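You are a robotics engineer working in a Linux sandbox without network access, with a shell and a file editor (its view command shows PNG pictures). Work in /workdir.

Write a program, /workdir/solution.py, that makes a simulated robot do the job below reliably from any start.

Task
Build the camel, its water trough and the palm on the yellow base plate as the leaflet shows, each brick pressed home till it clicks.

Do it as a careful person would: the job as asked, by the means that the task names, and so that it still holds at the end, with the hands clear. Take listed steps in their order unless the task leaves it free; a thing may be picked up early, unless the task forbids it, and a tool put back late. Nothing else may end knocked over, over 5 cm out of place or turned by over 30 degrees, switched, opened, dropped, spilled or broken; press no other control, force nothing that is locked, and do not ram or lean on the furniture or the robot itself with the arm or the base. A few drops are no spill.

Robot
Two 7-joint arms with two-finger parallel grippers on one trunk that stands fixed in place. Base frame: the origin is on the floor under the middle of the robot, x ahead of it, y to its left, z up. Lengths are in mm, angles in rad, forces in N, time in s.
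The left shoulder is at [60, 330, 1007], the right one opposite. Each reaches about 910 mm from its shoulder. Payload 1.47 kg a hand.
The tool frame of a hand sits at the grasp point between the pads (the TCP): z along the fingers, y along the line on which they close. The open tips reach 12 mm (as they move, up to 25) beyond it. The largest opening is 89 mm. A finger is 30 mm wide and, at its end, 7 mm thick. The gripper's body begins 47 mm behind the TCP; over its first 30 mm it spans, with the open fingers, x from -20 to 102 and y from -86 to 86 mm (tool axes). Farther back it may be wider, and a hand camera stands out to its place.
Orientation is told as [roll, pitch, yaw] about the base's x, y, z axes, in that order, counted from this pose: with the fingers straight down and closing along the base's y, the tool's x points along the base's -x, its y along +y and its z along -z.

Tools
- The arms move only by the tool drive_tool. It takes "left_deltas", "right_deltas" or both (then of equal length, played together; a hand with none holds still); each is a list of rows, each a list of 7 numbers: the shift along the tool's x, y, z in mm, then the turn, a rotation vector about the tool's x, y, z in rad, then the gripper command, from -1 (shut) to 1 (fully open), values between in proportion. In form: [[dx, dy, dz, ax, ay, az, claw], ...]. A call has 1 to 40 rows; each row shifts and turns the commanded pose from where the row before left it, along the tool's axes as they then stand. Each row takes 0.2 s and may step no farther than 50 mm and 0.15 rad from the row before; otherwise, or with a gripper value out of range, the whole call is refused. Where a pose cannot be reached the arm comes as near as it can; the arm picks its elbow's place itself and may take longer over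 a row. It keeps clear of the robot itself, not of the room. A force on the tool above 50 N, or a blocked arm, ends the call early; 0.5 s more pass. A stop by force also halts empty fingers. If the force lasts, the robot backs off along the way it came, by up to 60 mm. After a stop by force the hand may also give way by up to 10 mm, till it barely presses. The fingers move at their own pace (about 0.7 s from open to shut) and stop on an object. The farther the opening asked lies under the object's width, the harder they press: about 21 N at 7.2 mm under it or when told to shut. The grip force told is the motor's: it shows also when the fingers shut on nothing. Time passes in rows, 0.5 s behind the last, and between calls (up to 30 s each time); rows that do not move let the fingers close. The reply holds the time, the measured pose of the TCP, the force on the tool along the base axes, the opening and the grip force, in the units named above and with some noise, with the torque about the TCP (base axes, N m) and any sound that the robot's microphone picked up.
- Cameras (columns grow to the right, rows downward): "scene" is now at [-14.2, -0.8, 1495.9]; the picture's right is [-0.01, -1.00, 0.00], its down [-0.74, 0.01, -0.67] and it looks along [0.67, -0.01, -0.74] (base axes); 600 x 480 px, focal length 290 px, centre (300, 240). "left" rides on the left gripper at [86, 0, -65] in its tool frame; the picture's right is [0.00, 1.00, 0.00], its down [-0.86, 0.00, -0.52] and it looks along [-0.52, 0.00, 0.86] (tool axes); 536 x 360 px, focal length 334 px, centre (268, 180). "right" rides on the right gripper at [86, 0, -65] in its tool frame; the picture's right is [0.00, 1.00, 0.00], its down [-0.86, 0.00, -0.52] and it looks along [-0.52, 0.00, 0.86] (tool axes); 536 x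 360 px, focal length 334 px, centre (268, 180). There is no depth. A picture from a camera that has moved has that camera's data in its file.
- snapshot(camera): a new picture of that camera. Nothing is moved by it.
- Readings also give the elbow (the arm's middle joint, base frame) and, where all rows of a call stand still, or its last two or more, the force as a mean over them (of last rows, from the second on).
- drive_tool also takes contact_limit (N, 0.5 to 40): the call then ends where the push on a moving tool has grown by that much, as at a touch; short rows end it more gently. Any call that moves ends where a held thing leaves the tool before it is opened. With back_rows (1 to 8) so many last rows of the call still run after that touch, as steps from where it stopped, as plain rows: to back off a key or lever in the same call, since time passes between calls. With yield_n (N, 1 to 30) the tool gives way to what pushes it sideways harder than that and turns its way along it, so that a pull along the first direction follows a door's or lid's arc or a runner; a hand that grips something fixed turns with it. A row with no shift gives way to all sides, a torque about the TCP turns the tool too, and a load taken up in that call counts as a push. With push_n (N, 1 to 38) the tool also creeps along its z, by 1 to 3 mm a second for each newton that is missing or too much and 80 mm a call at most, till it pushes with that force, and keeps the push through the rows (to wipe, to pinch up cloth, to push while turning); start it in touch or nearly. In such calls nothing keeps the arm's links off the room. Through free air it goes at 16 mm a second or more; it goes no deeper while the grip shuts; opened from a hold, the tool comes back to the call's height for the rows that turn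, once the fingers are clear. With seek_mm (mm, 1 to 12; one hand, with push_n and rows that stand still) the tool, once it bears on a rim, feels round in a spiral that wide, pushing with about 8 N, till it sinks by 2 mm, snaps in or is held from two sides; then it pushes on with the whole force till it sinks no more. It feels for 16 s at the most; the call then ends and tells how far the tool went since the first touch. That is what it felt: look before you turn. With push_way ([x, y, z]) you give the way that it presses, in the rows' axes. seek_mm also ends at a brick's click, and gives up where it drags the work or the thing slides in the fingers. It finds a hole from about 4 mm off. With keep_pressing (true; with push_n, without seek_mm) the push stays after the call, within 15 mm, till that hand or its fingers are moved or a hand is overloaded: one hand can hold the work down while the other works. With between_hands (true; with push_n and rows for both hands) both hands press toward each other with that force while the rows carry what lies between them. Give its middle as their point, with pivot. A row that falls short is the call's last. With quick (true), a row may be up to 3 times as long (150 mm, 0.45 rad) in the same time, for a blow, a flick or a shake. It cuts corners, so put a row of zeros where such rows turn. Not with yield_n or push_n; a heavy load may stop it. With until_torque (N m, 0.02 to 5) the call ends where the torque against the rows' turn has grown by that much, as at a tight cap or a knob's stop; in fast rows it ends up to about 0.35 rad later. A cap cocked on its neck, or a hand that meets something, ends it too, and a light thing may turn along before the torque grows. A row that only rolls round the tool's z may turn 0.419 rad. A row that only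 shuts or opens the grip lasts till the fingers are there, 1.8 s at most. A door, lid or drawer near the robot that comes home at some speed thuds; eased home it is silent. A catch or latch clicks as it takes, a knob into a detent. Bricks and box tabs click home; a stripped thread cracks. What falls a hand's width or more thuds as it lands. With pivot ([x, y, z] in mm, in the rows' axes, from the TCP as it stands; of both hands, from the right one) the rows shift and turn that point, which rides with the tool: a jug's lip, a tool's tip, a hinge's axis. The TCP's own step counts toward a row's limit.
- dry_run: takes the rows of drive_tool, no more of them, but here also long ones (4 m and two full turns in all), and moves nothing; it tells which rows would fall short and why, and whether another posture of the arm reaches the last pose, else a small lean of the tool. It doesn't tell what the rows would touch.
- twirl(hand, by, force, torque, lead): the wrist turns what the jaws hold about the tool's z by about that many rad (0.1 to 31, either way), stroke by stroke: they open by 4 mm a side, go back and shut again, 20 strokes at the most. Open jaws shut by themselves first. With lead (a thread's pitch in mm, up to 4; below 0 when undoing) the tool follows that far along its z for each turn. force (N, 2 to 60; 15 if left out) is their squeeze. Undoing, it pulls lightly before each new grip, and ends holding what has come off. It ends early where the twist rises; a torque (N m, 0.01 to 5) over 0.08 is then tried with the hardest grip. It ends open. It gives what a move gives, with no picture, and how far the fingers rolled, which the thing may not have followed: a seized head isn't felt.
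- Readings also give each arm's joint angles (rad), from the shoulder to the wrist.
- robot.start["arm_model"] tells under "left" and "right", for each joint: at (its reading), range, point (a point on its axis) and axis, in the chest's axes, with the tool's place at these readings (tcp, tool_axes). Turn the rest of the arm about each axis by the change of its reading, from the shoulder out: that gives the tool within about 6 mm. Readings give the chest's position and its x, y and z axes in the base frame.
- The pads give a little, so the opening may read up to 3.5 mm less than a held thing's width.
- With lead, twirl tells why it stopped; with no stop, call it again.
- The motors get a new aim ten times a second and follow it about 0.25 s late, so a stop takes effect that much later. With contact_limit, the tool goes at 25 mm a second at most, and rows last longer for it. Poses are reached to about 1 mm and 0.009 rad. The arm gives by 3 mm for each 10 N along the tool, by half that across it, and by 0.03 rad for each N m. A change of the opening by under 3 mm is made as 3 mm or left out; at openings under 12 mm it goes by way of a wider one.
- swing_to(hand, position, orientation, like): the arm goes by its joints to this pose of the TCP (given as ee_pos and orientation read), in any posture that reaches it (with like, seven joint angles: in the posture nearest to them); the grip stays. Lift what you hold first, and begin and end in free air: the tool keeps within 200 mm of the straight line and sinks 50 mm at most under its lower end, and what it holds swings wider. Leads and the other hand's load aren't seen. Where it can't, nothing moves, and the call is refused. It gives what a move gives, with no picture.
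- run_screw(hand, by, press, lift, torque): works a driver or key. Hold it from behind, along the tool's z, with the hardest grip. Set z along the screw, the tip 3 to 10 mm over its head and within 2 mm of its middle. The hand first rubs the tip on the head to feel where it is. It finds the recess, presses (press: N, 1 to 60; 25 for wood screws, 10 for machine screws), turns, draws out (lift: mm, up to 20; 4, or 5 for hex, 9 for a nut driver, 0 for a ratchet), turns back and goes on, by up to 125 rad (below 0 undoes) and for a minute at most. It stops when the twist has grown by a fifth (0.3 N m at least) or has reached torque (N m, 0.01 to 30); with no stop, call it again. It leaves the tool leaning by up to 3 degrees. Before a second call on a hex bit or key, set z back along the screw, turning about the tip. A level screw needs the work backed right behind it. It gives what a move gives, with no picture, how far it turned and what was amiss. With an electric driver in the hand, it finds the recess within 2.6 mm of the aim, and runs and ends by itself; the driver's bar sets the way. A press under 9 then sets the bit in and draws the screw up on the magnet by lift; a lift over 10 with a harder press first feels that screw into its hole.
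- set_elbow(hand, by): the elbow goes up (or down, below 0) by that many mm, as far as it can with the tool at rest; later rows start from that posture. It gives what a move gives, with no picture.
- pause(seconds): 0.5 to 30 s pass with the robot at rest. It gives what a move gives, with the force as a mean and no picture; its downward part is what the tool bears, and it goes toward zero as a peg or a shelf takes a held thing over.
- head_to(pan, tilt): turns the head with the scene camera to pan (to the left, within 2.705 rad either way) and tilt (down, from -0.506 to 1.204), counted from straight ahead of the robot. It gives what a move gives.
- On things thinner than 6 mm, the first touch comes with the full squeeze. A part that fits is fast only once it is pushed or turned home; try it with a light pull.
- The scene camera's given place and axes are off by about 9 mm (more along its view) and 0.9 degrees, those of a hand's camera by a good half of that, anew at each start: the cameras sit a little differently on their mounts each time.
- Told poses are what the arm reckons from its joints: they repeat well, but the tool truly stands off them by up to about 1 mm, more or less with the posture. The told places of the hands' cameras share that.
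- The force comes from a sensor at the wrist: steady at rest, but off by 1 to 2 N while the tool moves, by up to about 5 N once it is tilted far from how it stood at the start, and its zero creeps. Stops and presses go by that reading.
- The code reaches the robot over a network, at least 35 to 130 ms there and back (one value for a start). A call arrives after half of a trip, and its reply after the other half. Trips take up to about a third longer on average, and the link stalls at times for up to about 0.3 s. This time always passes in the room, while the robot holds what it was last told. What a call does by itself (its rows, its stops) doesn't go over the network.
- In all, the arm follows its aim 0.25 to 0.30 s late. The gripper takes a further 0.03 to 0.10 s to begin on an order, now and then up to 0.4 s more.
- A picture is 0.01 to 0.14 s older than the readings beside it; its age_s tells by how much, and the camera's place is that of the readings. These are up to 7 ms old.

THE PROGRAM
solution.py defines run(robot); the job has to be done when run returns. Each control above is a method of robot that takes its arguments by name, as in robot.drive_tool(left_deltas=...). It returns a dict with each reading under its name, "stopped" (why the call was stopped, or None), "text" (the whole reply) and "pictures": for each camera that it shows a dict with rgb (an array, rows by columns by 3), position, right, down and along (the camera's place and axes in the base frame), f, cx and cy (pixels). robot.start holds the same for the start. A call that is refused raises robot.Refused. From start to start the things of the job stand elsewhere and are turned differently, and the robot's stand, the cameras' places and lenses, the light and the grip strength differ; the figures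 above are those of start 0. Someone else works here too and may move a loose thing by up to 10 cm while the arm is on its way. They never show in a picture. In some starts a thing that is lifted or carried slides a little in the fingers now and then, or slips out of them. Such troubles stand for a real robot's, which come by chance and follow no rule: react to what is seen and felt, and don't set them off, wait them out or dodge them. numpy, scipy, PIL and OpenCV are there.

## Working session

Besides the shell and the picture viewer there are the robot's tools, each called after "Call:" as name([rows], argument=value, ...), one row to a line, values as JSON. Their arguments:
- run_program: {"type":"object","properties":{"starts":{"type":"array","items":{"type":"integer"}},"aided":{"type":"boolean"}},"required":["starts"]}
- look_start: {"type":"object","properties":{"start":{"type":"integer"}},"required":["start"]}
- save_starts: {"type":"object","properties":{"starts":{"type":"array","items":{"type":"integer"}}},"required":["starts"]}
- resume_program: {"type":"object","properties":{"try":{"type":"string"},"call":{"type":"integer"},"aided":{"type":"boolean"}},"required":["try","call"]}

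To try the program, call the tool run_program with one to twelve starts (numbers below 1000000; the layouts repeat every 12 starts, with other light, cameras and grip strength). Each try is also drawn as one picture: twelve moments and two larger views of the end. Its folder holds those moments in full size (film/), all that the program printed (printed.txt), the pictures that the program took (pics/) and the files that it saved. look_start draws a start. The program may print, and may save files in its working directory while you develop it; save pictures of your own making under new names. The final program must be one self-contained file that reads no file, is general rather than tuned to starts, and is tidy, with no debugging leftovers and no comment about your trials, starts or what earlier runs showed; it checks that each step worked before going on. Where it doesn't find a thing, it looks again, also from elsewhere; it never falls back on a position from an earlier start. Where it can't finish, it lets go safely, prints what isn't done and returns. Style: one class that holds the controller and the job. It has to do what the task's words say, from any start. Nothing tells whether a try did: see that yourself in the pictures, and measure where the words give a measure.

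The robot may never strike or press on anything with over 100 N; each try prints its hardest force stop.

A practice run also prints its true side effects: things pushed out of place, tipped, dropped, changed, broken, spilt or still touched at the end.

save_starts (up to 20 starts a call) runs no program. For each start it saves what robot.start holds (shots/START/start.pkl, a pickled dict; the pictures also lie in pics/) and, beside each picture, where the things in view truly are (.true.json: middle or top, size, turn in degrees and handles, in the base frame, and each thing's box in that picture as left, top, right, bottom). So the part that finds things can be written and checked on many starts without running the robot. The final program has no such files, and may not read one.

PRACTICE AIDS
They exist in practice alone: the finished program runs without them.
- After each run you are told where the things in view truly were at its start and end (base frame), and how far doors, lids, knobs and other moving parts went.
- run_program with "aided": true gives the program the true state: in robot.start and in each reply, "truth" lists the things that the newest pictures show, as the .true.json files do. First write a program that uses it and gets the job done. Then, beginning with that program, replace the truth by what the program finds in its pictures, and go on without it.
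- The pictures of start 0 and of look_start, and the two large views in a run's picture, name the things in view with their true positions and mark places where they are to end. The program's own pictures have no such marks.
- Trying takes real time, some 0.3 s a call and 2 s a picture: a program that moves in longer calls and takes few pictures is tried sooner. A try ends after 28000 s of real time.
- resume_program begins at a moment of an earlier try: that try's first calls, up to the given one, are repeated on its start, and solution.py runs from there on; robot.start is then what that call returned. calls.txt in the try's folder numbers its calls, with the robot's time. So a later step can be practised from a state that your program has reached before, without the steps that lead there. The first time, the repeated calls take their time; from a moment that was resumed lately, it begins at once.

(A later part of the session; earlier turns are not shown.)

```bash
cd /workdir && cat a_vis.py
```

```text
"""Builds the brick camel, its water trough and the palm on the yellow base plate.

Everything is found by fitting edge models of the parts to camera pictures. Lengths are in mm,
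poses are 4x4 matrices in the base frame unless said otherwise.
"""
from contextlib import suppress
from functools import cache
from itertools import product
from types import SimpleNamespace

import cv2
import numpy as np
from numpy.linalg import inv, norm
from scipy.optimize import least_squares
from scipy.spatial import ConvexHull
from scipy.spatial.transform import Rotation

PITCH, HEIGHT, PLATE_HEIGHT, LIP = 16.0, 19.2, 6.4, 4.8
STUD_HEIGHT, STUD_RADIUS, HOLE_RADIUS, PLAY = 4.2, 4.7, 2.9, 0.2
EDGE, HOLE, RIM, FOOT = range(4)
SAME, UP = np.eye(4), np.array([0.0, 0.0, 1.0])


# ---------------------------------------------------------------- geometry

def frame(position=(0, 0, 0), turn=(0, 0, 0)):
    """A pose from a position and a rotation vector."""
    pose = np.eye(4)
    pose[:3, :3] = Rotation.from_rotvec(np.array(turn, float)).as_matrix()
    pose[:3, 3] = position
    return pose


def flat(x, y, z, yaw=0.0):
    c, s = np.cos(yaw), np.sin(yaw)
    return np.array([[c, -s, 0, x], [s, c, 0, y], [0, 0, 1, z], [0, 0, 0, 1.0]])


def raised(pose, height):
    return flat(0, 0, height) @ pose


def apply(pose, points):
    return np.asarray(points) @ pose[:3, :3].T + pose[:3, 3]


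def turn_of(pose):
    return Rotation.from_matrix(pose[:3, :3]).as_rotvec()


def yaw_of(pose):
    return np.arctan2(pose[1, 0], pose[0, 0])


def wrapped(angle):
    return (angle + np.pi) % (2 * np.pi) - np.pi


def apart(one, other):
    """The level distance between two poses."""
    return norm(one[:2, 3] - other[:2, 3])


def prism(outline, half_width, studs=(), marks=()):
    """The model of an x-z outline drawn out along y, with its studs and marks (start, end, face)."""
    outline, studs = np.array(outline, float), np.reshape(studs, (-1, 3))
    sides = np.roll(outline, -1, 0) - outline
    normals = np.c_[sides[:, 1], np.zeros(len(sides)), -sides[:, 0]] / norm(sides, axis=1, keepdims=True)
    rings = [np.insert(outline, 1, y, axis=1) for y in (-half_width, half_width)]
    flanks = np.array([[0, -1.0, 0], [0, 1.0, 0]])
    lines = [(np.array(start), np.array(end), normals[face], normals[face]) for start, end, face in marks]
    for i in range(len(outline)):
        lines.append((rings[0][i], rings[1][i], normals[i - 1], normals[i]))
        lines += [(ring[i], ring[(i + 1) % len(ring)], normals[i], flank) for ring, flank in zip(rings, flanks)]
    rows = []
    for start, end, one, other in lines:
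        length = norm(end - start)
        along = (end - start) / length
        rows += [np.r_[start + along * s, along, one, other, EDGE]
                 for s in np.linspace(1.2, length - 1.2, max(2, int(length / 2)))]
    for stud, angle in product(studs, np.arange(12) * np.pi / 6):
        out = np.array([np.cos(angle), np.sin(angle), 0])
        along = np.cross(UP, out)
        rows += [np.r_[stud + out * HOLE_RADIUS + UP * STUD_HEIGHT, along, UP, UP, HOLE],
                 np.r_[stud + out * STUD_RADIUS + UP * (STUD_HEIGHT - 0.3), along, UP, UP, RIM],
                 np.r_[stud + out * STUD_RADIUS, along, out, out, FOOT]]
    rows = np.array(rows)
    planes = np.vstack([np.c_[normals, (normals * rings[0]).sum(1)], np.c_[flanks, [half_width] * 2]])
    outer = np.vstack(rings + [rows[rows[:, 12] == RIM, :3] + 0.3 * UP])
    outer = outer[ConvexHull(outer).vertices]
    bounds = np.c_[planes[:, :3], (outer @ planes[:, :3].T).max(0)]
    return SimpleNamespace(corners=np.vstack(rings), outer=outer, planes=planes, bounds=bounds, studs=studs,
                           half=np.array([outline[:, 0].max(), half_width]), points=rows[:, :3],
                           tangents=rows[:, 3:6], one=rows[:, 6:9], other=rows[:, 9:12], kinds=rows[:, 12])


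def brick_model(along, across, height=HEIGHT, sloped=False):
    """A brick with its origin in the middle of its underside; a slope falls towards +x."""
    a = along * PITCH / 2 - PLAY
    outline = [(-a, 0), (a, 0), (a, height), (-a, height)]
    if sloped:
        outline[2:3] = [(a, LIP), (PITCH - a - PLAY, height)]
    studs = [((i + 0.5 - along / 2) * PITCH, (j + 0.5 - across / 2) * PITCH, height)
             for i in range(1 if sloped else along) for j in range(across)]
    return prism(outline, across * PITCH / 2 - PLAY, studs)


def leaflet_model():
    """The leaflet's tent with the panel lines on its front; the origin is mid-front on the table."""
    up = np.array([np.sin(np.pi / 6), 0, np.cos(np.pi / 6)])
    lines = [(202, s, -202, s) for s in (11, 98, 184, 271)] + [(y, 11, y, 271) for y in (202, 101, -202)]
    lines += [(0, 98, 0, 271), (-101, 98, -101, 271), (-50, 11, -50, 98)]
    marks = [(up * s + (0, y, 0), up * t + (0, v, 0), 2) for y, s, v, t in lines]
    return prism([(0, 0), (606 * up[0], 0), 303 * up[::2]], 210, marks=marks)


MODELS = {"plate": brick_model(14, 4, PLATE_HEIGHT), "2x2": brick_model(2, 2), "2x4": brick_model(4, 2),
          "2x8": brick_model(8, 2), "2x2 sloped": brick_model(2, 2, sloped=True),
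          "2x3 sloped": brick_model(3, 2, sloped=True), "leaflet": leaflet_model()}


def behind_hull(points, eye, planes):
    """Which points a convex body (rows: outward normal, distance) hides from the eye."""
    start = points @ planes[:, :3].T - planes[:, 3] + 0.05
    rate = (eye - points) @ planes[:, :3].T
    with np.errstate(divide="ignore", invalid="ignore"):
        crossing = -start / rate
    enter = np.where(rate < 0, crossing, 0).max(1)
    leave = np.where(rate >= 0, crossing, 1).min(1)
    return leave > np.maximum(enter, 0)


def behind_part(points, eye, shape, margin):
    """Which points (in the part's frame) its body or studs hide from the eye."""
    model = MODELS[shape]
    hidden = behind_hull(points, eye, model.planes + [0, 0, 0, margin])
    if not len(model.studs):
        return hidden
    ray = eye - points
    levels = model.studs[0, 2] + np.array([0, STUD_HEIGHT - 0.5])
    with np.errstate(divide="ignore", invalid="ignore"):
        span = np.sort(np.clip((levels - points[:, 2:]) / ray[:, 2:], 0, 1))
    offset = model.studs[None, :, :2] - points[:, None, :2]
    nearest = (offset * ray[:, None, :2]).sum(2) / ((ray[:, :2] ** 2).sum(1, keepdims=True) + 1e-9)
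    nearest = np.clip(nearest, span[:, :1], span[:, 1:])
    gap = norm(offset - nearest[..., None] * ray[:, None, :2], axis=2).min(1)
    return hidden | ((gap < STUD_RADIUS - 0.1 + margin) & (span[:, 1] > span[:, 0]))


# ---------------------------------------------------------------- pictures

def make_view(picture, mount=SAME):
    """A picture with its camera pose, its field of edge directions and a mask of usable pixels."""
    axes = np.stack([picture["right"], picture["down"], picture["along"]], 1)
    camera = frame(picture["position"], Rotation.from_matrix(axes).as_rotvec()) @ mount
    rgb = picture["rgb"].astype(np.float32)
    smooth = cv2.GaussianBlur(np.sqrt(rgb + 8) * 16, (0, 0), 0.7)
    gx, gy = (cv2.Sobel(smooth, -1, i, 1 - i, scale=1 / 8) for i in (1, 0))
    xx, yy, xy = (cv2.GaussianBlur(t.mean(2), (0, 0), 0.6) for t in (gx * gx, gy * gy, gx * gy))
    unclipped = (xx + yy)[rgb.min(2) <= max(249, np.percentile(rgb.min(2), 10))]
    floor = np.clip(3 * np.sqrt(np.percentile(unclipped, 40)), 1.5, 4.5)
    free = np.zeros(rgb.shape[:2], np.uint8)
    free[3:-3, 3:-3] = 1
    return SimpleNamespace(rgb=rgb, light=cv2.GaussianBlur((rgb / 255) ** 2, (0, 0), 0.7), floor=floor,
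                           field=np.dstack([xx - yy, 2 * xy]) / (xx + yy + floor ** 2)[..., None], free=free,
                           camera=camera, f=picture["f"], centre=np.array([picture["cx"], picture["cy"]]) - 0.5)


def project(view, points, camera=None):
    local = apply(inv(view.camera if camera is None else camera), points)
    return local[..., :2] / np.maximum(local[..., 2:], 1e-3) * view.f + view.centre


def ground(view, pixels, height):
    """Where the rays through the pixels meet a level plane."""
    rays = np.insert((np.asarray(pixels) - view.centre) / view.f, 2, 1, axis=-1) @ view.camera[:3, :3].T
    return view.camera[:3, 3] + rays * (height - view.camera[2, 3]) / np.minimum(rays[..., 2:], -1e-3)


def sample(image, pixels):
    pixels = np.asarray(pixels, np.float32)
    if not pixels.size:
        return np.zeros(pixels.shape[:-1] + image.shape[2:])
    grid = pixels.reshape(-1, pixels.shape[-2], 2)
    values = cv2.remap(image, grid, None, cv2.INTER_LINEAR, borderMode=cv2.BORDER_REPLICATE)
    return values.reshape(pixels.shape[:-1] + image.shape[2:])


def disc(radius):
    size = 2 * int(round(radius)) + 1
    return cv2.getStructuringElement(cv2.MORPH_ELLIPSE, (size, size))


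def shadow(view, points):
    """The pixels that the hull of the points covers."""
    local = apply(inv(view.camera), points)
    front, back = local[local[:, 2] > 5], local[local[:, 2] <= 5]
    mask = np.zeros(view.free.shape, np.uint8)
    if len(front):
        cuts = [p + (q - p) * (p[2] - 5) / (p[2] - q[2]) for p, q in product(front, back)]
        pixels = project(view, np.vstack([front, *cuts]), SAME)
        cv2.fillConvexPoly(mask, cv2.convexHull(np.round(pixels).astype(np.int32)), 1)
    return mask > 0


def silhouette(view, shape, place):
    return shadow(view, apply(place, MODELS[shape].outer))


def visible_edges(view, parts, pose, screens=(), kinds=(EDGE, HOLE, RIM, FOOT)):
    """The edge samples of an assembly (a list of shape, place) that the view can show, in its frame."""
    eye = inv(pose) @ view.camera
    found = []
    for shape, place in parts:
        model = MODELS[shape]
        ray = apply(inv(place), eye[:3, 3]) - model.points
        ray /= norm(ray, axis=1, keepdims=True)
        facing = np.maximum((ray * model.one).sum(1), (ray * model.other).sum(1))
        keep = (facing > np.where(model.kinds == FOOT, 0.2, 0.05)) & np.isin(model.kinds, kinds)
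        found.append(np.c_[apply(place, model.points), model.tangents @ place[:3, :3].T, model.kinds][keep])
    found = np.vstack(found)
    found = found[sample(view.free, project(view, found[:, :3], eye)) > 0]
    blockers = [(*part, 0.0) for part in parts] + [(shape, inv(pose) @ place, 1.0) for shape, place in screens]
    for shape, place, margin in blockers:
        back = inv(place)
        found = found[~behind_part(apply(back, found[:, :3]), apply(back, eye[:3, 3]), shape, margin)]
    return SimpleNamespace(points=found[:, :3], tangents=found[:, 3:6], kinds=found[:, 6])


def edge_pixels(view, edges, eye):
    """The pixels of edge samples and their normals (outward for stud rings)."""
    pixels = project(view, edges.points, eye)
    along = project(view, edges.points + 0.1 * edges.tangents, eye) - pixels
    along /= norm(along, axis=1, keepdims=True) + 1e-9
    return pixels, np.c_[-along[:, 1], along[:, 0]]


def doubled(normals):
    """Directions at twice their angle, as the field of edges holds them: opposite ones are then alike."""
    return np.c_[normals[:, 0] ** 2 - normals[:, 1] ** 2, 2 * normals[:, 0] * normals[:, 1]]


def nearest_edges(view, pixels, normals, kinds, reach):
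    """For each sample the offset of the best picture edge along its normal, and its weight."""
    steps = np.arange(-2 * reach - 1.5, 2 * reach + 1.6, 0.5)
    profile = sample(view.light, pixels[:, None] + steps[None, :, None] * normals[:, None])
    change = (profile[:, 2:] - profile[:, :-2]) * 64 / (profile.mean((1, 2), keepdims=True) + 0.004) ** 0.75
    strength = np.where(kinds[:, None] == HOLE, np.maximum(change.mean(2), 0), np.sqrt((change ** 2).mean(2)))
    before, here, after = strength[:, :-2], strength[:, 1:-1], strength[:, 2:]
    steps = steps[2:-2]
    merit = np.sqrt(here) * np.exp(-0.5 * (steps / reach) ** 2) * ((here > before) & (here >= after))
    pick = np.arange(len(pixels)), merit.argmax(1)
    bend = np.minimum(before[pick] - 2 * here[pick] + after[pick], -1e-6)
    offsets = steps[pick[1]] + 0.25 * np.clip((before[pick] - after[pick]) / bend, -1, 1)
    return offsets, here[pick] ** 2 / (here[pick] ** 2 + (2 * view.floor) ** 2) * (merit[pick] > 0)


def refine(view, parts, pose, spread, screens=(), reaches=(3, 3, 2, 2, 1.5, 1.2, 1.2)):
    """The assembly's pose after an edge fit; spread is its freedom along and about its own axes."""
    edges = visible_edges(view, parts, pose, screens, (EDGE, HOLE))
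    if len(edges.points) < 10:
        return pose
    freedoms = np.diag(np.array(spread, float))[np.array(spread) > 0]
    values, unit = np.zeros(len(freedoms)), np.eye(len(freedoms))

    def moved(by):
        return pose @ frame(*np.split(by @ freedoms, 2))

    for reach in reaches:
        pixels, normals = edge_pixels(view, edges, inv(moved(values)) @ view.camera)
        offsets, weights = nearest_edges(view, pixels, normals, edges.kinds, reach)
        nudged = [project(view, apply(moved(values + 1e-3 * way), edges.points)) for way in unit]
        slopes = np.stack([((other - pixels) * normals).sum(1) * 1e3 for other in nudged], 1)
        step = np.zeros(len(values))
        for _ in range(5):
            trust = weights / (1 + ((offsets - slopes @ step) / (0.4 * reach)) ** 2)
            step = np.linalg.solve(slopes.T @ (slopes * trust[:, None]) + unit, slopes.T @ (trust * offsets) - values)
        values = values + step
    return moved(values)


def agreement(view, parts, pose, screens=()):
    """How well the picture agrees with each visible edge sample: 1 is a clear edge of the same direction."""
    pixels, normals = edge_pixels(view, visible_edges(view, parts, pose, screens), inv(pose) @ view.camera)
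    return (sample(view.field, pixels) * doubled(normals)).sum(-1)


def quality(view, parts, pose, screens=()):
    """The mean agreement: about 0.7 where the assembly is, under 0.3 where it isn't."""
    values = agreement(view, parts, pose, screens)
    return values.mean() if len(values) >= 20 else 0.0


def search(view, parts, starts, radius, screens=(), coarse=1.5):
    """The best pose near one of the start poses, shifted in its own x-y plane on a grid of coarse pixels."""
    step = coarse * norm(view.camera[:3, 3] - starts[0][:3, 3]) / view.f
    field = cv2.GaussianBlur(view.field, (0, 0), 0.6 * coarse)
    line = np.arange(-int(radius / step), int(radius / step) + 1) * step
    shifts = np.c_[np.repeat(line, len(line)), np.tile(line, len(line)), np.zeros(len(line) ** 2)]
    best, top = starts[0], -1.0
    for start in starts:
        edges = visible_edges(view, parts, start, screens)
        if len(edges.points) < 20:
            continue
        some = np.random.default_rng(0).permutation(len(edges.points))[:max(160, 40 * int(len(edges.points) ** 0.3))]
        edges = SimpleNamespace(points=edges.points[some], tangents=edges.tangents[some])
        eye = inv(start) @ view.camera
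        lens = np.array([[view.f, 0, view.centre[0]], [0, view.f, view.centre[1]], [0, 0, 1]])
        points, moves = np.float32(lens @ apply(inv(eye), edges.points).T), np.float32(lens @ (shifts @ eye[:3, :3]).T)
        u, v, depth = moves[:, :, None] + points[:, None]
        seen = cv2.remap(field, u / depth, v / depth, cv2.INTER_LINEAR).reshape(len(shifts), -1)
        scores = seen @ np.float32(doubled(edge_pixels(view, edges, eye)[1])).ravel() / len(some)
        if scores.max() > top:
            best, top = start @ frame(shifts[scores.argmax()]), scores.max()
    return best


def turned(pose, degrees):
    return [pose @ flat(0, 0, 0, np.radians(angle)) for angle in degrees]


def locate(view, parts, starts, radius, screens=(), coarse=1.5):
    """Search and refine the pose of an assembly that rests on the table; gives the pose and its quality."""
    pose = search(view, parts, starts, radius, screens, coarse)
    pose = refine(view, parts, pose, (3, 3, 0, 0, 0, 0.08), screens)
    return pose, quality(view, parts, pose, screens)


def stud_steps(pose):
    return [pose @ flat(x * PITCH, y * PITCH, 0) for x, y in ((0, 0), (1, 0), (-1, 0), (0, 1), (0, -1))]


def count_studs(view, parts, pose, screens=()):
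    """Studs repeat, so a fit may be whole studs off: shift it until most edges agree."""
    for _ in range(4):
        poses = stud_steps(pose)
        best = np.argmax([(agreement(view, parts, other, screens) - 0.3).sum() for other in poses])
        pose = poses[best]
        if best == 0:
            break
    return pose


def balanced(view, mask):
    """The picture's light as a share of that of the bare table, which fills most of the mask."""
    light = view.light[mask]
    return view.light / np.median(light[light.min(1) >= np.median(light.min(1))], 0)


def coloured(light):
    return (light.min(-1) < 0.72 * light.max(-1)) | (light.max(-1) < 0.1)


def hue(light):
    """For warm colours: 0 is red, 0.2 orange or brown, 0.5 yellow. Shade and glare don't change it."""
    return (light[..., 1] - light[..., 2]) / np.maximum(light[..., 0] - light[..., 2], 1e-3)


def yellow(light):
    return (light[..., 2] < 0.4 * light[..., 1]) & (light[..., 0] > light[..., 1]) & (hue(light) > 0.38)


def colour_of(light):
    """The name of the colour of a brick's pixels, and the share of them that are free of glare."""
    purity = np.ptp(light, axis=1) / (light.max(1) + 0.02)
    tinted = light[purity >= np.percentile(purity, 70)]
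    chroma = np.median(tinted - tinted.min(1, keepdims=True), 0)
    if np.percentile(purity, 85) < 0.22:
        colour = "white"
    elif chroma.argmax():
        colour = ("green", "blue")[chroma.argmax() - 1]
    elif hue(chroma) > 0.38:
        colour = "yellow"
    elif hue(chroma) < 0.08:
        colour = "red"
    else:
        colour = "orange" if np.percentile(np.ptp(light, axis=1), 75) > 0.3 else "brown"
    return colour, purity.mean()


def patches(view, mask, height, least):
    """The mask's connected patches of over so many square mm on a level plane, largest first.

    Each has its pixels, its area and a pose in its middle with x along its length.
    """
    count, labels = cv2.connectedComponents(mask.astype(np.uint8))
    found = []
    for label in range(1, count):
        pixels = np.argwhere(labels == label)[:, ::-1]
        if len(pixels) > 20:
            spots = ground(view, pixels, height)
            areas = norm(np.cross(ground(view, pixels + (1, 0), height) - spots,
                                  ground(view, pixels + (0, 1), height) - spots), axis=1)
            middle, size, angle = cv2.minAreaRect(spots[:, :2].astype(np.float32))
            pose = flat(*middle, height, np.radians(angle + 90 * (size[1] > size[0])))
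            found.append(SimpleNamespace(mask=labels == label, area=areas.sum(), pose=pose, length=max(size)))
    return sorted((patch for patch in found if patch.area > least), key=lambda patch: -patch.area)


def grown(mask, radius):
    return cv2.dilate(mask.astype(np.uint8), disc(radius)) > 0


def shrunk(mask, radius):
    return ~grown(~mask, radius)
```

```bash
cd /workdir && sed -n 1,330p b_core.py
```

```text
def table_front(view, near):
    """The pose of the middle of the table's front edge (x away from the robot) and half its length."""
    x, y = np.meshgrid(np.arange(-450, 150, 4.0) + near[0, 3], np.arange(-900, 900, 4.0) + near[1, 3], indexing="ij")
    top = SimpleNamespace(light=sample(view.light, project(view, np.dstack([x, y, np.full(x.shape, near[2, 3])]))))
    middle = np.hypot(x - near[0, 3], y - near[1, 3]) < 120
    light = balanced(top, middle)
    bare = grown(shrunk((light.min(2) > 0.6 * light.max(2)) & (light.max(2) > 0.3), 2), 2)
    labels = cv2.connectedComponents(bare.astype(np.uint8))[1]
    table = labels == np.bincount(labels[bare & middle]).argmax()
    x, y = x[table.argmax(0), 0][table.any(0)], y[0, table.any(0)]
    inner = abs(y - near[1, 3]) < 300
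    line = least_squares(lambda p: x[inner] - np.polyval(p, y[inner]), (0, np.median(x[inner])), loss="cauchy").x
    left, right = np.percentile(y[abs(x - np.polyval(line, y)) < 25], (100, 0))
    middle = (left + right) / 2
    return flat(np.polyval(line, middle), middle, near[2, 3], -np.arctan(line[0])), (left - right) / 2


# ---------------------------------------------------------------- the hand and the job

HANDS = ("right", "left")
DOWN = frame(turn=(np.pi, 0, 0))  # fingers down, camera towards +x
WIDE = 88.7
TABLE_GUESS = 740.0  # only where the search begins: the height is measured by touch
PLATE, LEAFLET = [("plate", SAME)], [("leaflet", SAME)]
SPARE = 8.0  # how much wider than a brick the fingers open
BACK = flat(0, 0, -45)  # from a grip to the pose that looks at it

# The leaflet's steps: colour, shape, middle along the plate (+ is the palm's end), level,
# quarter turns, and the place along the plate over which the brick is held and pressed.
STEPS = [SimpleNamespace(colour=colour, shape=shape, held_at=held_at,
                         place=flat(along, 0, PLATE_HEIGHT + level * HEIGHT, quarters * np.pi / 2))
         for colour, shape, along, level, quarters, held_at in (
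             ("brown", "2x2", -80, 0, 0, -80), ("brown", "2x2", -16, 0, 0, -16), ("blue", "2x2", 48, 0, 0, 48),
             ("orange", "2x2", -80, 1, 0, -80), ("orange", "2x2", -16, 1, 0, -16),
             ("orange", "2x8", -32, 2, 0, -48),
             ("orange", "2x2 sloped", -80, 3, 2, -78), ("red", "2x2", -48, 3, 0, -47),
             ("orange", "2x2 sloped", -16, 3, 0, -15),
             ("white", "2x2", -48, 4, 0, -48), ("orange", "2x2", 16, 3, 0, 17),
             ("orange", "2x2", 16, 4, 0, 16), ("orange", "2x3 sloped", 24, 5, 0, 16),
             ("brown", "2x2", 96, 0, 0, 96), ("brown", "2x2", 96, 1, 0, 96),
             ("brown", "2x2", 96, 2, 0, 96), ("brown", "2x2", 96, 3, 0, 96),
             ("green", "2x4", 96, 4, 1, 96), ("green", "2x4", 96, 5, 0, 96), ("green", "2x2", 96, 6, 0, 96))]
FINISHED = PLATE + [(step.shape, step.place) for step in STEPS]


def share_seen(view, shape, place):
    """The share of a part that is in the picture and not behind the fingers or what stands fixed."""
    points = apply(place, MODELS[shape].points)
    seen = (sample(view.free, project(view, points)) > 0) & (norm(points - view.camera[:3, 3], axis=1) < 520)
    for other, pose in view.fixed:
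        seen &= ~behind_hull(apply(inv(pose), points), apply(inv(pose), view.camera[:3, 3]), MODELS[other].bounds)
    return seen.mean()


def note_colour(view, brick):
    """Glare pales a brick, so its colour is taken from the picture that shows it purest."""
    light = view.shares[shrunk(silhouette(view, brick.shape, brick.place), 2) & view.seen]
    if len(light) > 30:
        colour, purity = colour_of(light)
        if purity > brick.purity:
            brick.colour, brick.purity = colour, purity


def symmetries(shape):
    """The turns that leave a part as it is."""
    return turned(SAME, {"2x2": (0, 90, 180, 270), "2x2 sloped": (0,), "2x3 sloped": (0,)}.get(shape, (0, 180)))


def tool(position, heading, lean=(0, 0)):
    """A hand's pose from the way its camera stands out and its lean (a level rotation vector)."""
    return frame(position, (*lean, 0)) @ flat(0, 0, 0, heading) @ DOWN


def tip(opening):
    """How far the fingertips reach beyond the grasp point."""
    return np.interp(opening, (0, 16, 32, 48, 64, 82.8, WIDE), (24.5, 25.1, 24.9, 23.3, 20.2, 14.7, 12.4))


def finger_points(opening, side):
    end = tip(opening)
    return np.array([(x, side * (opening / 2 + y), z)
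                     for z, thick in ((end, 7.5), (end - 10, 9.5), (end - 20, 12), (end - 30, 19), (-47, 42))
                     for y in (0, thick) for x in np.linspace(-15, 15, 7)])


def hand_points(opening):
    """Points on the outside of the fingers, gripper, camera and wrist, in the tool's frame."""
    wide = max(opening / 2 + 42, 60)
    body = product((-20, 20), np.linspace(-wide, wide, 9), (-47, -77))
    camera = product(np.linspace(40, 102, 4), (-22, 0, 22), (-47, -90))
    wrist = [(r * np.cos(angle), 58 * np.sin(angle), z) for angle in np.arange(12) * np.pi / 6
             for r, z in ((40, -80), (42, -115), (45, -150), (55, -190), (58, -230), (58, -270))]
    return np.vstack([finger_points(opening, 1), finger_points(opening, -1), *body, *camera, *wrist])


def width_in(hold, shape):
    """The width between the pads of a part that has this pose in the tool's frame."""
    return np.ptp(apply(hold, MODELS[shape].outer)[:, 1])


def gap(points, shape, place):
    """The least distance from the points to a part; the leaflet gets a margin."""
    bounds = MODELS[shape].bounds
    distance = (apply(inv(place), points) @ bounds[:, :3].T - bounds[:, 3]).max(1).min()
    return distance - (8 if shape == "leaflet" else 0)


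def body_points(shape, place):
    model = MODELS[shape]
    return apply(place, np.vstack([model.outer, model.points[model.kinds == EDGE][::3]]))


@cache
def pressing_poses(number):
    """The tool's poses on the plate that can press home the brick of a step."""
    step, poses = STEPS[number], []
    for heading in (0, 180) if "sloped" in step.shape else (0, 180, 90, -90):
        for height in (29, 33):
            pose = flat(step.held_at, 0, step.place[2, 3] + height, np.radians(heading)) @ DOWN
            width = width_in(inv(pose) @ step.place, step.shape)
            points = apply(pose, hand_points(min(width + SPARE, WIDE)))
            if width < 70 and min(gap(points, *part) for part in FINISHED[:number + 1]) > 2.5:
                poses.append(pose)
                break
    return poses


@cache
def moving_grips(shape):
    """Ways to take a standing brick just to move it: the tool's pose on it and the pose the pads give it."""
    grips = []
    for roll, pitch, quarter in product((0, 8, -8), (0, 10, -10, 20, -20, 30, -30), range(4)):
        along, across = np.roll(MODELS[shape].half, quarter)
        lip = quarter % 2 and "sloped" in shape
        if across < 35 and not (lip and roll):
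            for shift in (0, -40, 40) if along > 60 else (0,):
                poses = []
                for lean in (roll, 0):
                    pose = frame(turn=(0, -np.radians(pitch), 0)) @ frame(turn=(np.radians(lean), 0, 0)) @ DOWN
                    lowest = apply(pose, np.vstack([finger_points(2 * across + abs(lean), side) for side in (1, -1)]))[:, 2].min()
                    x, y, _ = apply(pose, (-8 * np.sign(pitch), 0, tip(2 * across) - 6))
                    floor = 1.2 if lip else 4 if pitch == roll == 0 else 2.5
                    poses.append(flat(0, 0, 0, quarter * np.pi / 2) @ flat(shift - x, -y, floor - lowest) @ pose)
                grips.append((abs(pitch) + 5 * abs(roll) + 25 * lip + abs(shift) / 3, *poses))
    return [grip[1:] for grip in sorted(grips, key=lambda grip: grip[0])]


def name(brick):
    return f"{brick.colour} {brick.shape} brick"


class CamelBuilder:
    """Finds the plate and the bricks, brings the plate within reach of both hands and builds on it."""

    def __init__(self, robot):
        self.robot, self.reading = robot, robot.start
        self.aim = {hand: self.pose(hand) for hand in HANDS}  # the commanded poses
        self.opening = dict.fromkeys(HANDS, WIDE)
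        self.mount = dict.fromkeys(HANDS, SAME)  # true camera poses in the told ones
        axes = np.array(robot.start["chest axes"])
        self.shoulder = {hand: robot.start["chest position"] + robot.start["arm_model"][hand]["point"][0] @ axes
                         for hand in HANDS}
        self.active = None  # the hand that is out over the table
        self.held = None  # what it holds: a part, with its pose in the tool's frame as "hold"
        self.table, self.front, self.half_width = TABLE_GUESS, None, None
        self.plate = self.site = self.leaflet = None
        self.built = list(PLATE)  # shapes and their places on the plate
        self.loose = []  # bricks on the table: colour, shape, place

    # ------------------------------------------------------------ readings and rows

    def pose(self, hand):
        pose = frame(self.reading[hand + "_ee_pos"],
                     Rotation.from_euler("xyz", self.reading[hand + "_orientation"]).as_rotvec())
        return pose @ frame(turn=(0, np.pi, 0))

    def force(self, hand):
        return np.array(self.reading[hand + "_force"], float)

    def holding(self, hand):
        return abs(self.reading[hand + "_width"] + 1 - width_in(self.held.hold, self.held.shape)) < 4

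    def drive(self, hand, poses, opening=None, **options):
        """Plays one commanded pose a row; gives the reason if the call was stopped."""
        if opening is not None:
            self.opening[hand] = opening
        claw = float(np.clip(2 * self.opening[hand] / WIDE - 1, -1, 1))
        for first in range(0, len(poses), 40):
            chain = [self.aim[hand]] + poses[first:first + 40]
            steps = [inv(here) @ there for here, there in zip(chain, chain[1:])]
            rows = [[*step[:3, 3].tolist(), *turn_of(step).tolist(), claw] for step in steps]
            self.reading = self.robot.drive_tool(**{hand + "_deltas": rows}, **options)
            self.aim[hand] = self.pose(hand) if self.reading["stopped"] else chain[-1]
            if self.reading["stopped"]:
                return self.reading["stopped"]
        return None

    def set_opening(self, hand, opening):
        self.drive(hand, [self.aim[hand]] * 2, opening)

    def bearing(self, hand, pose):
        x, y, _ = pose[:3, 3] - self.shoulder[hand]
        return np.arctan2(y, x)

    def split(self, hand, pose, roll=0.0):
        """Position, heading and lean of a pose; of all like headings the one nearest to the wrist's roll."""
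        axis = np.cross(-UP, pose[:3, 2])
        lean = axis[:2] * np.arctan2(norm(axis), -pose[2, 2]) / max(norm(axis), 1e-9)
        near = self.bearing(hand, pose) + roll
        return np.r_[pose[:3, 3], near + wrapped(yaw_of(frame(turn=(*-lean, 0)) @ pose) - near), lean]

    def here(self, hand):
        roll = self.reading[hand + "_joint angles"][6]
        return self.split(hand, self.aim[hand], roll if hand == "left" else -roll)

    @staticmethod
    def leg(start, end, step=45.0):
        """Poses on the straight way between two split poses, the end included."""
        way = end - start
        count = int(max(norm(way[:3]) / step, (abs(way[3]) + norm(way[4:])) / 0.14)) + 1
        return [tool(v[:3], v[3], v[4:]) for v in np.linspace(start, end, count + 1)[1:]]

    def catch_up(self, hand, slack):
        """Where a pose wasn't reached, the robot counts on from where the hand is."""
        miss = inv(self.aim[hand]) @ self.pose(hand)
        if norm(miss[:3, 3]) > slack or norm(turn_of(miss)) > slack / 120:
            self.aim[hand] = self.pose(hand)

    def move(self, hand, goal, opening=None, step=45.0, **options):
        """A straight move that ends unloaded; gives the reason if it was stopped."""
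        start = self.here(hand)
        end = self.split(hand, goal, start[3] - self.bearing(hand, goal))
        stopped = self.drive(hand, self.leg(start, end, step), opening, **options)
        self.catch_up(hand, 4)
        return stopped

    def withdraw(self, hand, height, opening=None):
        goal = raised(self.pose(hand), height)
        for _ in range(3):
            if not self.move(hand, goal, opening, step=15):
                break

    # ------------------------------------------------------------ reach and room

    def reaches(self, hand, pose, spare=0):
        """Whether the arm reaches the pose without its wrist rolling to the stop."""
        wrist = pose[:3, 3] - 247 * pose[:3, 2] - self.shoulder[hand]
        along = wrist @ pose[:3, 2]
        roll = self.split(hand, pose)[3] - self.bearing(hand, pose)
        return np.hypot(along, norm(wrist - along * pose[:3, 2]) - 76) < 644 - spare and abs(roll) < np.pi - 0.45

    def model_parts(self):
        return [(shape, self.plate @ place) for shape, place in self.built]

    def screens(self, but=None):
        return [(brick.shape, brick.place) for brick in self.loose if brick is not but]

    def carried(self):
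        return [(self.held.shape, self.pose(self.active) @ self.held.hold)] if self.held else []

    def room(self, points, but=None, model=True):
        """The least distance from the points to the things on the table."""
        parts = self.screens(but) + [("leaflet", self.leaflet)] * (self.leaflet is not None)
        if model and self.plate is not None:
            parts += self.model_parts()
        low = points[points[:, 2] < max(self.table + 60, points[:, 2].min() + 1)]
        return min([gap(low if place[2, 3] < self.table + 8 and shape != "leaflet" else points,
                        shape, place) for shape, place in parts], default=np.inf)

    def on_table(self, points, margin):
        local = apply(inv(self.front), points)
        return (local[..., 0] > margin) & (local[..., 0] < 430) & (abs(local[..., 1]) < self.half_width - margin)

    def outline(self, hand, opening=None):
        """Points on the hand and on what it holds, in the tool's frame."""
        if self.held is None or hand != self.active:
            return hand_points(self.reading[hand + "_width"] if opening is None else opening)
        hold, shape = self.held.hold, self.held.shape
        return np.vstack([hand_points(width_in(hold, shape)), body_points(shape, hold)])

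    def route(self, hand, goal, opening):
        """The lowest way to the goal that keeps clear of everything: up, across and down."""
        start, end = self.here(hand), self.split(hand, goal)
        points = np.vstack([self.outline(hand), self.outline(hand, opening)])
        for back, lift in product((0, 70, 140), range(0, 220, 15)):
            first, last = start.copy(), end.copy()
            first[2], last[2] = np.maximum((start[2], end[2]), min(start[2], end[2]) + lift)
            corners = [start, first, last, end]
            if back:
                corners[2:2] = [first - (back, 0, 0, 0, 0, 0), last - (back, 0, 0, 0, 0, 0)]
            across = [pose for one, other in zip(corners[1:-2], corners[2:-1]) for pose in self.leg(one, other, 14)]
            swept = np.vstack([apply(pose, points) for pose in across])
            if min(self.room(swept), swept[:, 2].min() - self.table) > 10:
                legs = [self.leg(one, other) for one, other in zip(corners, corners[1:]) if norm(other - one) > 1e-6]
                return [pose for leg in legs for pose in leg + leg[-1:]] or [goal]
        return None

    def approach(self, hand, goal, opening=None):
        """Follows the route to the goal; true once there, None if there is no route or the brick is lost."""
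        for _ in range(3):
            poses = self.route(hand, goal, opening)
            if poses is None:
                return None
            stopped = self.drive(hand, poses, opening)
            self.catch_up(hand, 4)
            if self.held is not None and not self.holding(hand):
                return self.lose(hand)
            miss = inv(goal) @ self.pose(hand)
            if not stopped and norm(miss[:3, 3]) < 6 and norm(turn_of(miss)) < 0.04:
                return True
        return False

    def travel(self, hand, goal, opening=None):
        """Takes the hand to the goal, with the other one out of the way; true once it is there."""
        if self.active not in (None, hand):
            self.park(self.active)
        self.active = hand
        there = self.approach(hand, goal, opening)
        if there is False and self.park(hand) is not None:
            self.active = hand
            there = self.approach(hand, goal, opening)
        return bool(there)

    def park(self, hand):
        """Takes the hand up and to its side, and raises its elbow again if that has wandered."""
        side = np.sign(self.shoulder[hand][1])
        goal = tool(self.shoulder[hand] + (500, side * 170, -15), -np.pi / 2)
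        self.active = hand
```

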